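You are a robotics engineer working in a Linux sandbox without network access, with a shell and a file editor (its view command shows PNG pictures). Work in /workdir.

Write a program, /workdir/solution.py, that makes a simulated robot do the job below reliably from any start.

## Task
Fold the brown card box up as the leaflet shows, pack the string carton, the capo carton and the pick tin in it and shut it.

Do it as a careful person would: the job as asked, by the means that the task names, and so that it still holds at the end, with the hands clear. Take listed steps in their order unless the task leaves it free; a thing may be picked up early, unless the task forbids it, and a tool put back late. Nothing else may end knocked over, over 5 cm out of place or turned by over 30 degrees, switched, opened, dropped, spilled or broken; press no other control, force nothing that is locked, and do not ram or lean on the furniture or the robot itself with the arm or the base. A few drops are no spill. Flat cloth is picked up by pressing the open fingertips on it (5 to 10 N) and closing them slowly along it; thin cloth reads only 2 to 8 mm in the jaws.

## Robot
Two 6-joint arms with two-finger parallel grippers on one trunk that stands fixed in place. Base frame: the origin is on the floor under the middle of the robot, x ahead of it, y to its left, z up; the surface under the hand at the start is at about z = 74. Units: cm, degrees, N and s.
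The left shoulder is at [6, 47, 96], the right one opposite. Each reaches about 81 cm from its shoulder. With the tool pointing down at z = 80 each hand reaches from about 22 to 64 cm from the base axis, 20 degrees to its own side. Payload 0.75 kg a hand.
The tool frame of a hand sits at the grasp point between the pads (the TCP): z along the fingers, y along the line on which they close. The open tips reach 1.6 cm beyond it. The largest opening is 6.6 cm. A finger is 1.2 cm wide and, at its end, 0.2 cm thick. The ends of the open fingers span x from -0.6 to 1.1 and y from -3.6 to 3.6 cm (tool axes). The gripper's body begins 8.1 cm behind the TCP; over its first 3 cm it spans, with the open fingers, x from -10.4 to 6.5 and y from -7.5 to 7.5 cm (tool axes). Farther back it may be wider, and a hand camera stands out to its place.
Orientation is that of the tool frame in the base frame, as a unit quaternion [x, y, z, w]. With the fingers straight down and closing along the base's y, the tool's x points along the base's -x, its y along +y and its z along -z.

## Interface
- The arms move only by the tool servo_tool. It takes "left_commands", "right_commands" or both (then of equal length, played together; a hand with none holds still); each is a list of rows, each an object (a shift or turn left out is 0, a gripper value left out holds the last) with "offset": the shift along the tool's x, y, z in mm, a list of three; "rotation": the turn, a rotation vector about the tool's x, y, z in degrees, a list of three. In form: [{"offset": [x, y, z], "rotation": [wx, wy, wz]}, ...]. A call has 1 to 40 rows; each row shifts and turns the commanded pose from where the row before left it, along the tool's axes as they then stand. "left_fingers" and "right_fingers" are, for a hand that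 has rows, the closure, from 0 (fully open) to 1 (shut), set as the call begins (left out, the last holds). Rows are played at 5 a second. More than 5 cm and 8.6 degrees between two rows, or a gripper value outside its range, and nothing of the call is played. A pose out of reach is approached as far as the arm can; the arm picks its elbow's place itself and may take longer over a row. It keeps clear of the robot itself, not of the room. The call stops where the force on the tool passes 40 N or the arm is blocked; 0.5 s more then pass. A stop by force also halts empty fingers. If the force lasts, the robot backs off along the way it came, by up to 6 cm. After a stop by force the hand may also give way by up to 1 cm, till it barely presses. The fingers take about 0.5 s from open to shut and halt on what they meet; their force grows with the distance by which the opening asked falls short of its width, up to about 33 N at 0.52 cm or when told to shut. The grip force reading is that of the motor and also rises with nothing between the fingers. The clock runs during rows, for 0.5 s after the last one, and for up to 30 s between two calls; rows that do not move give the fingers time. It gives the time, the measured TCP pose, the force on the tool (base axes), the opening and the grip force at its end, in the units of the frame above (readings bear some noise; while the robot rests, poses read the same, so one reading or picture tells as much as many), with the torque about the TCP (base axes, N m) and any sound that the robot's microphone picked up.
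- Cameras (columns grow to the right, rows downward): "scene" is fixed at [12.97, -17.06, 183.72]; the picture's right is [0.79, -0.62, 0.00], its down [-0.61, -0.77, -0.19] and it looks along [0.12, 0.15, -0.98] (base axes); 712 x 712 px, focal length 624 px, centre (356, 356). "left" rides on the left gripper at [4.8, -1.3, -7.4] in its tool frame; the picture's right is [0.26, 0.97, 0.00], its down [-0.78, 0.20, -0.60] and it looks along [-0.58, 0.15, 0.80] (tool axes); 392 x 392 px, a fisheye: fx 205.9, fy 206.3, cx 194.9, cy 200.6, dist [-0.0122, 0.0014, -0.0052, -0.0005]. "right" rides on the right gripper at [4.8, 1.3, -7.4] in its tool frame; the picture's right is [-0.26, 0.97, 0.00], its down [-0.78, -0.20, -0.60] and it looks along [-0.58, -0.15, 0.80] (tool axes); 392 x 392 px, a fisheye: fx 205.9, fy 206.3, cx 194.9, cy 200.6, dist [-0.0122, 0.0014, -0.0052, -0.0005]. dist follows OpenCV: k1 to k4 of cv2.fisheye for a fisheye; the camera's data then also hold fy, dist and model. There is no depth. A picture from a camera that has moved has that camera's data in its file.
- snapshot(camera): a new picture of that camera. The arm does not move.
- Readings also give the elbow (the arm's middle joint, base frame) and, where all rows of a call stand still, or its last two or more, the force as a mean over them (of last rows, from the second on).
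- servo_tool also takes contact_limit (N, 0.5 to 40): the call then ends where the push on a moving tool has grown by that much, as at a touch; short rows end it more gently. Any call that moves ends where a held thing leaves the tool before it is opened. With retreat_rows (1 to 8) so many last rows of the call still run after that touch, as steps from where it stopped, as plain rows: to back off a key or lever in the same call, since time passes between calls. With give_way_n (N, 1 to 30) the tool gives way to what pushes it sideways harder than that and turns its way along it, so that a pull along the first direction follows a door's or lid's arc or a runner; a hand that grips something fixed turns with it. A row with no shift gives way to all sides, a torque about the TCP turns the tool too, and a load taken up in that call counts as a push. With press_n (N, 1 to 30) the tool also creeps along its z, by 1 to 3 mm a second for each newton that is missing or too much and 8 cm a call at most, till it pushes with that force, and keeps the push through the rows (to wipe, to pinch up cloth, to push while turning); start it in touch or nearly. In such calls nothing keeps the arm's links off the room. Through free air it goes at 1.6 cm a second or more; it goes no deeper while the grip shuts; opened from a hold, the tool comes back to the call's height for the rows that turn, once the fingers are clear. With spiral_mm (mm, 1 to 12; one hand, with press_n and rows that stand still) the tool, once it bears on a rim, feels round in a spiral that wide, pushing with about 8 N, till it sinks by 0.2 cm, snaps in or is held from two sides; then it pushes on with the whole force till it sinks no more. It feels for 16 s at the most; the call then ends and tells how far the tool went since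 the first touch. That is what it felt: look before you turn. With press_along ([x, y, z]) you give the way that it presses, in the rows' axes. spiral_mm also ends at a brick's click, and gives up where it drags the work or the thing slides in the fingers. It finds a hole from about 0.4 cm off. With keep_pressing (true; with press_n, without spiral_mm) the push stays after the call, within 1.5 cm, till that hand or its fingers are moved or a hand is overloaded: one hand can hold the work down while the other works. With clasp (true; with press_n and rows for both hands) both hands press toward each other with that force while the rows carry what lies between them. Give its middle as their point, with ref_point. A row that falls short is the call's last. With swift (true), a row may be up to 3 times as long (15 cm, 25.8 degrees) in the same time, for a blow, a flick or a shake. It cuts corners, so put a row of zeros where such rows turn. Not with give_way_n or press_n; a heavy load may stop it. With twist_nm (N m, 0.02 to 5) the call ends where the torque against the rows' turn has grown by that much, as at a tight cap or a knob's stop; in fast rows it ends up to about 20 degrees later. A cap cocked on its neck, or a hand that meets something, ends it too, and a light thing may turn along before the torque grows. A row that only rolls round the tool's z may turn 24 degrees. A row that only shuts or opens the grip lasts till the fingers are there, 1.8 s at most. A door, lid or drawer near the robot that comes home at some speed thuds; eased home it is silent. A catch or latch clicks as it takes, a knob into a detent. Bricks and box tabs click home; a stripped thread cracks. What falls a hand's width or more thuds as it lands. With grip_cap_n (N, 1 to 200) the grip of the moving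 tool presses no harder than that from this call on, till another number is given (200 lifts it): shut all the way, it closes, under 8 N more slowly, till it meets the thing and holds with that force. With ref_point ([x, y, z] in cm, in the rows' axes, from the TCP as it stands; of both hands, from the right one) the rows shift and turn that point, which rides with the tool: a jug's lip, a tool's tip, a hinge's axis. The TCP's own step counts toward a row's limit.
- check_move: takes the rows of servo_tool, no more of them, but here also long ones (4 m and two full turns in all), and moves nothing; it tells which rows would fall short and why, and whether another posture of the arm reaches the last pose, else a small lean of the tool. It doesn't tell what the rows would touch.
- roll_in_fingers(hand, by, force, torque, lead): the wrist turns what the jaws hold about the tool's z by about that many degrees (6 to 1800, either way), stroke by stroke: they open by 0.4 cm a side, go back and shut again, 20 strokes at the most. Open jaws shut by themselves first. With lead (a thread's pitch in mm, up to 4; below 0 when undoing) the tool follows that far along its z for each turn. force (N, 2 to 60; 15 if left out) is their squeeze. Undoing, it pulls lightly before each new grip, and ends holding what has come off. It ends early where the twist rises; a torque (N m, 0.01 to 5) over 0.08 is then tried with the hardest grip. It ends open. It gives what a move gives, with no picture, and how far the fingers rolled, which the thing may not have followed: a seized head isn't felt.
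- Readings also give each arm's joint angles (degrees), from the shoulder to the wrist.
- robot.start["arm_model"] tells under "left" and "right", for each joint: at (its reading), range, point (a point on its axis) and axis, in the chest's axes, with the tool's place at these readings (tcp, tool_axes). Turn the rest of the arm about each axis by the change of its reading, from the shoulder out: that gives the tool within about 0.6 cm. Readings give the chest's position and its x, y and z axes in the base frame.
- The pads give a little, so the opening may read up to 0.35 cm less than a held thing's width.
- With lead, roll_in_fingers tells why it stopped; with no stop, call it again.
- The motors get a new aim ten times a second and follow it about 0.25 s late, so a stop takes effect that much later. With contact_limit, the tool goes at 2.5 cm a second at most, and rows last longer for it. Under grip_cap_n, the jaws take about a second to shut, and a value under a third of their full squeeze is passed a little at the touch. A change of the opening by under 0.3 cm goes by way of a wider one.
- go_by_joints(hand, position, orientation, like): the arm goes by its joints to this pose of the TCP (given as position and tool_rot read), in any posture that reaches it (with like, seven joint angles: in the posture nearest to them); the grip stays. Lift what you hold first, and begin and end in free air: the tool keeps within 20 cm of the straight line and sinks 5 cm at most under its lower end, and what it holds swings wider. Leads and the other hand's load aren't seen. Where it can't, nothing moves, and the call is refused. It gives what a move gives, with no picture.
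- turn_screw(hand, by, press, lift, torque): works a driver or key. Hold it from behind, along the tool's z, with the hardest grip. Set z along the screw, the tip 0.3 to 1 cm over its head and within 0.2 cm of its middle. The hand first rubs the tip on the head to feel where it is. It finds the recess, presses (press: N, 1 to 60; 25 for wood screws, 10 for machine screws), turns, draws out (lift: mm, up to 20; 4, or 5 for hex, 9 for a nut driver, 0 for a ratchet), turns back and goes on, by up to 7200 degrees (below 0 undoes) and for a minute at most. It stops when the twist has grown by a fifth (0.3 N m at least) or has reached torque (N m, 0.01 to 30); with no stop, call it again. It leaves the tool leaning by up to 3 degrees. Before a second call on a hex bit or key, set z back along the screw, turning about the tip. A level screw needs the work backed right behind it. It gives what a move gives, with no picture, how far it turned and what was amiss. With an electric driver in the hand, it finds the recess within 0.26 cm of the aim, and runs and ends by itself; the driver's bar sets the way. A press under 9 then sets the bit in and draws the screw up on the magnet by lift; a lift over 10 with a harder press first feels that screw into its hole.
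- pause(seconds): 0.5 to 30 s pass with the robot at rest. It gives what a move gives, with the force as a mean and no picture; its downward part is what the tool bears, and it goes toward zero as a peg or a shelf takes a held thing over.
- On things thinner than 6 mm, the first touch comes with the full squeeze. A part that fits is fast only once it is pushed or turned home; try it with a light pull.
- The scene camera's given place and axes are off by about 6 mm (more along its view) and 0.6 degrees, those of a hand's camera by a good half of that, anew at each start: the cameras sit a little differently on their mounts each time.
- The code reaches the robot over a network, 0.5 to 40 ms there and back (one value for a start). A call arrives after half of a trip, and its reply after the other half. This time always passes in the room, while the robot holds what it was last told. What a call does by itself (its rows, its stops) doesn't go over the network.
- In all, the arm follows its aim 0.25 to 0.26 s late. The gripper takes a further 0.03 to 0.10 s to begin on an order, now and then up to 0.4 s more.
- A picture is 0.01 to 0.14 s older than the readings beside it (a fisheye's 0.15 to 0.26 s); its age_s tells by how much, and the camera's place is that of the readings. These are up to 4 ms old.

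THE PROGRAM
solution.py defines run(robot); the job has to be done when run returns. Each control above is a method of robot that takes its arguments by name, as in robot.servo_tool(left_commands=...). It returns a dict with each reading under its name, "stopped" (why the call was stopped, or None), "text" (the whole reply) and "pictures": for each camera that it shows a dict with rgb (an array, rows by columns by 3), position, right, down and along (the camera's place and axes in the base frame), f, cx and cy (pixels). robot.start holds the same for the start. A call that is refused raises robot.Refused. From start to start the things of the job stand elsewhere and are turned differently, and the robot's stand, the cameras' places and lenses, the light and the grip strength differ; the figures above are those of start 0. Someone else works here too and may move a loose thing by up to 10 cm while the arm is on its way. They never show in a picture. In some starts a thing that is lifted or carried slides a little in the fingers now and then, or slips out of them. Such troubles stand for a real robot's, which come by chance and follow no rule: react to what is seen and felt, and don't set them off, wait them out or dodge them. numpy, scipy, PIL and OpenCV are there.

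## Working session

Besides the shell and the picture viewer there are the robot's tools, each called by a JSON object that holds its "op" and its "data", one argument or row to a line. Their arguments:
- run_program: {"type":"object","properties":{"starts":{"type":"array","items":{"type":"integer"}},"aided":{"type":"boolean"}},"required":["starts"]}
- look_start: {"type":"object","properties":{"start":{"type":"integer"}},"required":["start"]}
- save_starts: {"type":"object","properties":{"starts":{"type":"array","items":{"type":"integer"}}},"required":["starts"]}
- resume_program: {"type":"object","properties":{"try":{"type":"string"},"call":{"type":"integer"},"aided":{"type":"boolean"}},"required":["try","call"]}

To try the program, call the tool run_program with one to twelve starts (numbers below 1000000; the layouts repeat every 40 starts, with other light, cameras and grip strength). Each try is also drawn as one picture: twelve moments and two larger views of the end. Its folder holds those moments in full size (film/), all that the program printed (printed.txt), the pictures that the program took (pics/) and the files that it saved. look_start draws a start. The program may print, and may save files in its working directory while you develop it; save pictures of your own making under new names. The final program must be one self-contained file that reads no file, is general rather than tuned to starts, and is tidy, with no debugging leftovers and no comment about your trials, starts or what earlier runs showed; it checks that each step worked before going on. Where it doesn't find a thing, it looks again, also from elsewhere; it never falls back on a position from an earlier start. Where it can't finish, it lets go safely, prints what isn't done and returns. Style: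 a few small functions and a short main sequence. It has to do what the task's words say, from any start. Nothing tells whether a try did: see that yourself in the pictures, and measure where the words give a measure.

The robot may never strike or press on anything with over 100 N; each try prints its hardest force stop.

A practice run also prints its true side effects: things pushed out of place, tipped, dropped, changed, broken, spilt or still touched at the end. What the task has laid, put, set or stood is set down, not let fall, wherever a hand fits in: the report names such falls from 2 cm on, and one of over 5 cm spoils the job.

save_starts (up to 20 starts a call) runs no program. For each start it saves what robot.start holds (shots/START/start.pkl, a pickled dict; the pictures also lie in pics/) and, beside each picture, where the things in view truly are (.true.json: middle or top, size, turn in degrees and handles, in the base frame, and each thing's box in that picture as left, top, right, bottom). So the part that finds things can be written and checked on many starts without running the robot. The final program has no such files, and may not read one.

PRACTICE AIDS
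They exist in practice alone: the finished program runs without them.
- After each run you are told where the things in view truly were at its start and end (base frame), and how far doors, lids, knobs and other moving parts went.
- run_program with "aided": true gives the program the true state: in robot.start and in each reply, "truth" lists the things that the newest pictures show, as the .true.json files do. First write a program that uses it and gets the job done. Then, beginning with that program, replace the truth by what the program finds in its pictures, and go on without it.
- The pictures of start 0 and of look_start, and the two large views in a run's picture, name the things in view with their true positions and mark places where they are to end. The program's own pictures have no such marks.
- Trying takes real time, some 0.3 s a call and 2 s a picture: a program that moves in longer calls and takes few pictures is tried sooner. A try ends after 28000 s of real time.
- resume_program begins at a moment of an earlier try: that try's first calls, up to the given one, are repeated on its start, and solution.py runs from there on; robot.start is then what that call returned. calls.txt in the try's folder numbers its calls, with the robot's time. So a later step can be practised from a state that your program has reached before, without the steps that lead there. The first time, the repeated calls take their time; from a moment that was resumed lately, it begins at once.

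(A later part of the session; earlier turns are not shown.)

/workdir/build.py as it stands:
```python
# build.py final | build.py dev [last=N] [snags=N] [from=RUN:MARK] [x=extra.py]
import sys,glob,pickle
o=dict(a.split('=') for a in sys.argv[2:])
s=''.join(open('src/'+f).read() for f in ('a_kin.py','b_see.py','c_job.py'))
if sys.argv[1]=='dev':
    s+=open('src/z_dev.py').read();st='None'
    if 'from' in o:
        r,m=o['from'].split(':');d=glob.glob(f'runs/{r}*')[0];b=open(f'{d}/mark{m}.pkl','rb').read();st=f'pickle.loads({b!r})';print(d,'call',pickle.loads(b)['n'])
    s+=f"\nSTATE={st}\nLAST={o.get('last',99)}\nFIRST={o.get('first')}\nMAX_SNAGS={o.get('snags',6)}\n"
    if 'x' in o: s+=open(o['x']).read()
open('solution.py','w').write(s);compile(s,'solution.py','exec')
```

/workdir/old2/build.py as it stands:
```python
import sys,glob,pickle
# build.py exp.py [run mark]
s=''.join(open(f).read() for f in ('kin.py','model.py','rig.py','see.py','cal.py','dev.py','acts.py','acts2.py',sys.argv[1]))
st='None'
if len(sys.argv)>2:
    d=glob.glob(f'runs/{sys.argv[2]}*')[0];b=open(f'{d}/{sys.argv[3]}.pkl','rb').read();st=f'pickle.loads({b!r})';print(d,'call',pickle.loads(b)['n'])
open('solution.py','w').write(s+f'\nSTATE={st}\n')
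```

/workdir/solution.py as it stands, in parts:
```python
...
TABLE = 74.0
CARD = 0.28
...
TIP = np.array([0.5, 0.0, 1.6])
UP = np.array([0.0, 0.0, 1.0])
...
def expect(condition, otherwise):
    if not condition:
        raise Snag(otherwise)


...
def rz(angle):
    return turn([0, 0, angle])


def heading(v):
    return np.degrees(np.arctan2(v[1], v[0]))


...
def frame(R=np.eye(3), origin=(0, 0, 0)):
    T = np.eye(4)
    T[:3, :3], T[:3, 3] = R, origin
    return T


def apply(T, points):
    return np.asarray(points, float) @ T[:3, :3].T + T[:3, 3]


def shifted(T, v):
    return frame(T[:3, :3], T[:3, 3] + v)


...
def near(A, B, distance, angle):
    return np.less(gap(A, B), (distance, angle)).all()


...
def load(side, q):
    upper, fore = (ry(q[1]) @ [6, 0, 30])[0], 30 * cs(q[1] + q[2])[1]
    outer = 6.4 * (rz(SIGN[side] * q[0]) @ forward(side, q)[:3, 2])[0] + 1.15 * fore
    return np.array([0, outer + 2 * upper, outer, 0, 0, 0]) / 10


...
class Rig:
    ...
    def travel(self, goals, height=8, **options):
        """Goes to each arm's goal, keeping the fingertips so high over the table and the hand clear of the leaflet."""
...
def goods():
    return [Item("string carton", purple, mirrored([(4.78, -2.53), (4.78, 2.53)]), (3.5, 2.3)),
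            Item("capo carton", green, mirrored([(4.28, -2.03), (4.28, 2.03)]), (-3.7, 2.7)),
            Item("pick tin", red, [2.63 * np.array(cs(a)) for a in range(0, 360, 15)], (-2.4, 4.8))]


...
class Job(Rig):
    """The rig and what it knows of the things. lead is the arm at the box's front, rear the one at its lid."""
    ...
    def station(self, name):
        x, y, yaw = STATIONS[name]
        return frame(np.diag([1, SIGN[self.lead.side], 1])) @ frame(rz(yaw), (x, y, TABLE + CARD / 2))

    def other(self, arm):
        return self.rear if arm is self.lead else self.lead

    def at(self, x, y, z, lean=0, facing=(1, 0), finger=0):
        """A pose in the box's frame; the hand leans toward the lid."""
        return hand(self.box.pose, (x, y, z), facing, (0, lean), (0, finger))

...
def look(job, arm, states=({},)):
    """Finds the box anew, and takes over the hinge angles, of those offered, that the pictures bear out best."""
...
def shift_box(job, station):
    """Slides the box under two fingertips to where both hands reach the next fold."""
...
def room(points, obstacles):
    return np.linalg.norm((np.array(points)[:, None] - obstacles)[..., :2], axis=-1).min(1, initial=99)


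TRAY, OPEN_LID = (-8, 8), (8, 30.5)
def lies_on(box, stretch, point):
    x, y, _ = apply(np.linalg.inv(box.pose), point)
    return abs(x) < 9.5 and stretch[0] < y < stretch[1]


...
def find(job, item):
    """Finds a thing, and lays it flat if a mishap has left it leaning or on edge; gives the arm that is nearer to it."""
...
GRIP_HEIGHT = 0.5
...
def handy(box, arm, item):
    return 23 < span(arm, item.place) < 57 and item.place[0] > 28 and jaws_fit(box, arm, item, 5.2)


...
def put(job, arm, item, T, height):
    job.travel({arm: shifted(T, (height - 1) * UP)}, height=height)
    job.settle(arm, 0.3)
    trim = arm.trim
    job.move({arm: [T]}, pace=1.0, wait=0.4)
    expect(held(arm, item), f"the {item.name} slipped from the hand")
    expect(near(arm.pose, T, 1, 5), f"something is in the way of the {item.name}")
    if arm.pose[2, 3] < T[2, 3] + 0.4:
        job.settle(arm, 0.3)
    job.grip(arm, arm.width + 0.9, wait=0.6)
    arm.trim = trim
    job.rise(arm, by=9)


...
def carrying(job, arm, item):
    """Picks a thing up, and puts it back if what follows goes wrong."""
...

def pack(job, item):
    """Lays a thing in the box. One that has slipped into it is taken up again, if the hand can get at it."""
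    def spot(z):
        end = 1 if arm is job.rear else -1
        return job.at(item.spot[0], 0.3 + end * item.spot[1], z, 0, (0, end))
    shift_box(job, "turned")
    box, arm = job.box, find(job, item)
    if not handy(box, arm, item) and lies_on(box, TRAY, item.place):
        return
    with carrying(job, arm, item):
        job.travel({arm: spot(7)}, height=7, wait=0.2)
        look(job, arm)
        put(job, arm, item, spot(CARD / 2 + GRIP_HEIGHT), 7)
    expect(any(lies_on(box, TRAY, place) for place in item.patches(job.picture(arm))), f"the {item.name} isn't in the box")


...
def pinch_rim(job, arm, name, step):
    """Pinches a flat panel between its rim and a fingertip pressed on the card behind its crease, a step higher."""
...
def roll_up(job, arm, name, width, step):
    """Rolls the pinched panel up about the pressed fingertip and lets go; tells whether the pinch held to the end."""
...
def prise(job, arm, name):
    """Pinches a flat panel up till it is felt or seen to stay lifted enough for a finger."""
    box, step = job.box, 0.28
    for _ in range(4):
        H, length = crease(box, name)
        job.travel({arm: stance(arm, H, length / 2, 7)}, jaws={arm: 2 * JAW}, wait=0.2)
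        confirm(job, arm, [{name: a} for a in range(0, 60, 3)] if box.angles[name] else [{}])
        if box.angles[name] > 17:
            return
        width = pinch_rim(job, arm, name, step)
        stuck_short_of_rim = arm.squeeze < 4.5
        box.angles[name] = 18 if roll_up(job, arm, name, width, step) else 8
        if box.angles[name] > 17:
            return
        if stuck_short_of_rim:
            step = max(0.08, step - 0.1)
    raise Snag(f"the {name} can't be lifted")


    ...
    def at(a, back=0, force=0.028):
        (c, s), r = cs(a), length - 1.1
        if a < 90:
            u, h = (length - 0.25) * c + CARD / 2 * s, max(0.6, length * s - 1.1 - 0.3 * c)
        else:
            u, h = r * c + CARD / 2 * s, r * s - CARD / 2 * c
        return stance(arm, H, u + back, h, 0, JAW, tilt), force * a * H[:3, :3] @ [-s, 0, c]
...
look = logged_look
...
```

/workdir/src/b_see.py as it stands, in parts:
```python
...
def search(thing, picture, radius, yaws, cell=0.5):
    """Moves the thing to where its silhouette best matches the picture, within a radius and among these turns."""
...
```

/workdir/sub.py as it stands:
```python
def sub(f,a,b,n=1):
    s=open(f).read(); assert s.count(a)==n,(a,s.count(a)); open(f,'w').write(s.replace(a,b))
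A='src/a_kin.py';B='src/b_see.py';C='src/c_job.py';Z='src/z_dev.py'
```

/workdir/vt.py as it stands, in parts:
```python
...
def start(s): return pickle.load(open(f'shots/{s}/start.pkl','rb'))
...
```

```bash
cd /workdir && python3 - <<'E'
from sub import *
sub(C,'''        if box.angles[name] > 17:
            return
        width = pinch_rim(job, arm, name, step)
        stuck_short_of_rim = arm.squeeze < 4.5
        box.angles[name] = 18 if roll_up(job, arm, name, width, step) else 8
        if box.angles[name] > 17:
            return
        if stuck_short_of_rim:
''','''        if box.angles[name] > 21:
            return
        width = pinch_rim(job, arm, name, step)
        stuck_short_of_rim, box.angles[name] = arm.squeeze < 4.5, 8
        if roll_up(job, arm, name, width, step):
            box.angles[name] = 18
            return
        if stuck_short_of_rim:
''')
sub(C,'''    expect(near(arm.pose, T, 1, 5), f"something is in the way of the {item.name}")''','''    expect(near(arm.pose, T, 2, 7), f"something is in the way of the {item.name}")''')
sub(C,'''def pack(job, item):
    """Lays a thing in the box. One that has slipped into it is taken up again, if the hand can get at it."""
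    def spot(z):
        end = 1 if arm is job.rear else -1
        return job.at(item.spot[0], 0.3 + end * item.spot[1], z, 0, (0, end))
    shift_box(job, "turned")
    box, arm = job.box, find(job, item)
    if not handy(box, arm, item) and lies_on(box, TRAY, item.place):
        return
    with carrying(job, arm, item):
        job.travel({arm: spot(7)}, height=7, wait=0.2)
        look(job, arm)
        put(job, arm, item, spot(CARD / 2 + GRIP_HEIGHT), 7)
''','''def berth(job, arm, item):
    """The hand's pose at the thing's place in the box, or at the place opposite if another has slipped there."""
    end, others = 1 if arm is job.rear else -1, [other.place for other in job.goods if other is not item]
    poses = [job.at(side * item.spot[0], 0.3 + end * item.spot[1], CARD / 2 + GRIP_HEIGHT, 0, (0, end)) for side in (1, -1)]
    return max(poses, key=lambda T: min(6, *room([T[:3, 3]], others)))


def pack(job, item):
    """Lays a thing in the box. One that has slipped into it is taken up again, if the hand can get at it."""
    shift_box(job, "turned")
    box, arm = job.box, find(job, item)
    if not handy(box, arm, item) and lies_on(box, TRAY, item.place):
        return
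    with carrying(job, arm, item):
        job.travel({arm: shifted(berth(job, arm, item), 6.4 * UP)}, height=7, wait=0.2)
        look(job, arm)
        T = berth(job, arm, item)
        put(job, arm, item, T, 7)
    item.pose = frame(rz(heading(T[:, 0])), (*T[:2, 3], TABLE + item.half))
''')
E
python3 build.py final && python3 - <<'E'
import pickle,numpy as np
import solution as s
class R: start=pickle.load(open('shots/3/start.pkl','rb'))
for rev in (0,1):
    job=s.Job(R)
    if rev: job.lead,job.rear=job.rear,job.lead
    job.box.pose=job.station('turned')
    for it,p in zip(job.goods,[(37,-41),(50,-40),(35,37)]): it.pose=s.frame(origin=(*p,74.9))
    for it,arm in zip(job.goods,[job.arms[1],job.arms[1],job.arms[0]]):
        T=s.berth(job,arm,it); print(it.name,s.apply(np.linalg.inv(job.box.pose),s.apply(T,s.TIP)).round(2), s.room([T[:3,3]],[o.place for o in job.goods if o is not it]).round(1))
        it.pose=s.frame(s.rz(s.heading(T[:,0])),(*T[:2,3],74.9))
    job.goods[0].pose=s.frame(origin=s.apply(job.box.pose,(-4.2,5.9*(1-2*rev),1)));job.goods[2].pose=s.frame(origin=(35,37,75))
    print('stray',s.apply(np.linalg.inv(job.box.pose),s.apply(s.berth(job,job.arms[1],job.goods[1]),s.TIP)).round(2))
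E
```

```text
string carton [3.5  2.6  0.64] [39.]
capo carton [-3.7   3.    0.64] [7.2]
pick tin [-2.4  -4.5   0.64] [6.6]
stray [3.7  3.   0.64]
string carton [ 3.5  -2.    0.64] [38.6]
capo carton [-3.7  -2.4   0.64] [7.2]
pick tin [-2.4   5.1   0.64] [6.6]
stray [ 3.7  -2.4   0.64]
```

```bash
cd /workdir && python3 - <<'E'
from sub import *
sub(C,"min(6, *room([T[:3, 3]], others)))","min(5, *room([apply(T, TIP)], others)))")
sub(C,"item.pose = frame(rz(heading(T[:, 0])), (*T[:2, 3], TABLE + item.half))","item.pose = frame(rz(heading(T[:, 0])), apply(T, TIP))")
E
python3 build.py final && cp -r src old2/src_087 && wc solution.py && awk 'length>125' solution.py | wc -l && python3 -m pyflakes solution.py 2>&1 | head; grep -n "#" solution.py
```

```text
 1532  8239 64925 solution.py
5
python3.13: No module named pyflakes
16:FAR = 44.0  # Beyond this x a hand may touch the leaflet.
36:# ---------------------------------------------------------------- geometry
105:# ---------------------------------------------------------------- the arms
342:# ---------------------------------------------------------------- seeing
508:# ---------------------------------------------------------------- the things
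556:POSTURES = [(0, 0), (90, 0), (0, 24), (0, 34), (0, 45), (0, 58)]  # roll and tilt: flat, on edge, leaning
624:# ---------------------------------------------------------------- keeping track
715:# ---------------------------------------------------------------- calibrating on the flat blank
800:# ---------------------------------------------------------------- moving things about
1078:# ---------------------------------------------------------------- folding
1170:FOLDS = {  # station, the holding fingertips' spot and lean, the pushing hand's tilt, least and wanted angle
1294:# The hand's lean, the outer fingertip's height and the opening, stage by stage.
1387:# ---------------------------------------------------------------- the lid
1490:# ---------------------------------------------------------------- the whole job
```

```bash
cd /workdir && python3 - <<'E'
import glob,re,collections
c=collections.Counter(int(re.search(r'start(\d+)',d)[1])%40 for d in glob.glob('runs/0[78]*'))
print('never in 070+:',[k for k in range(40) if k not in c]); print(sorted(c.items()))
print(sorted({int(re.search(r'start(\d+)',d)[1]) for d in glob.glob('runs/*')}))
E
```

```text
never in 070+: []
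[(0, 2), (1, 2), (2, 1), (3, 4), (4, 1), (5, 2), (6, 3), (7, 3), (8, 2), (9, 2), (10, 2), (11, 4), (12, 3), (13, 4), (14, 2), (15, 1), (16, 4), (17, 2), (18, 1), (19, 2), (20, 2), (21, 1), (22, 3), (23, 2), (24, 2), (25, 5), (26, 1), (27, 1), (28, 1), (29, 2), (30, 1), (31, 1), (32, 1), (33, 1), (34, 3), (35, 1), (36, 1), (37, 1), (38, 5), (39, 2)]
[0, 1, 2, 3, 4, 5, 6, 7, 8, 9, 10, 11, 12, 13, 14, 15, 16, 17, 18, 19, 20, 21, 22, 24, 25, 28, 29, 30, 31, 32, 33, 34, 35, 36, 38, 39, 41, 43, 45, 46, 47, 48, 49, 50, 51, 52, 53, 56, 57, 63, 66, 67, 77, 79]
```

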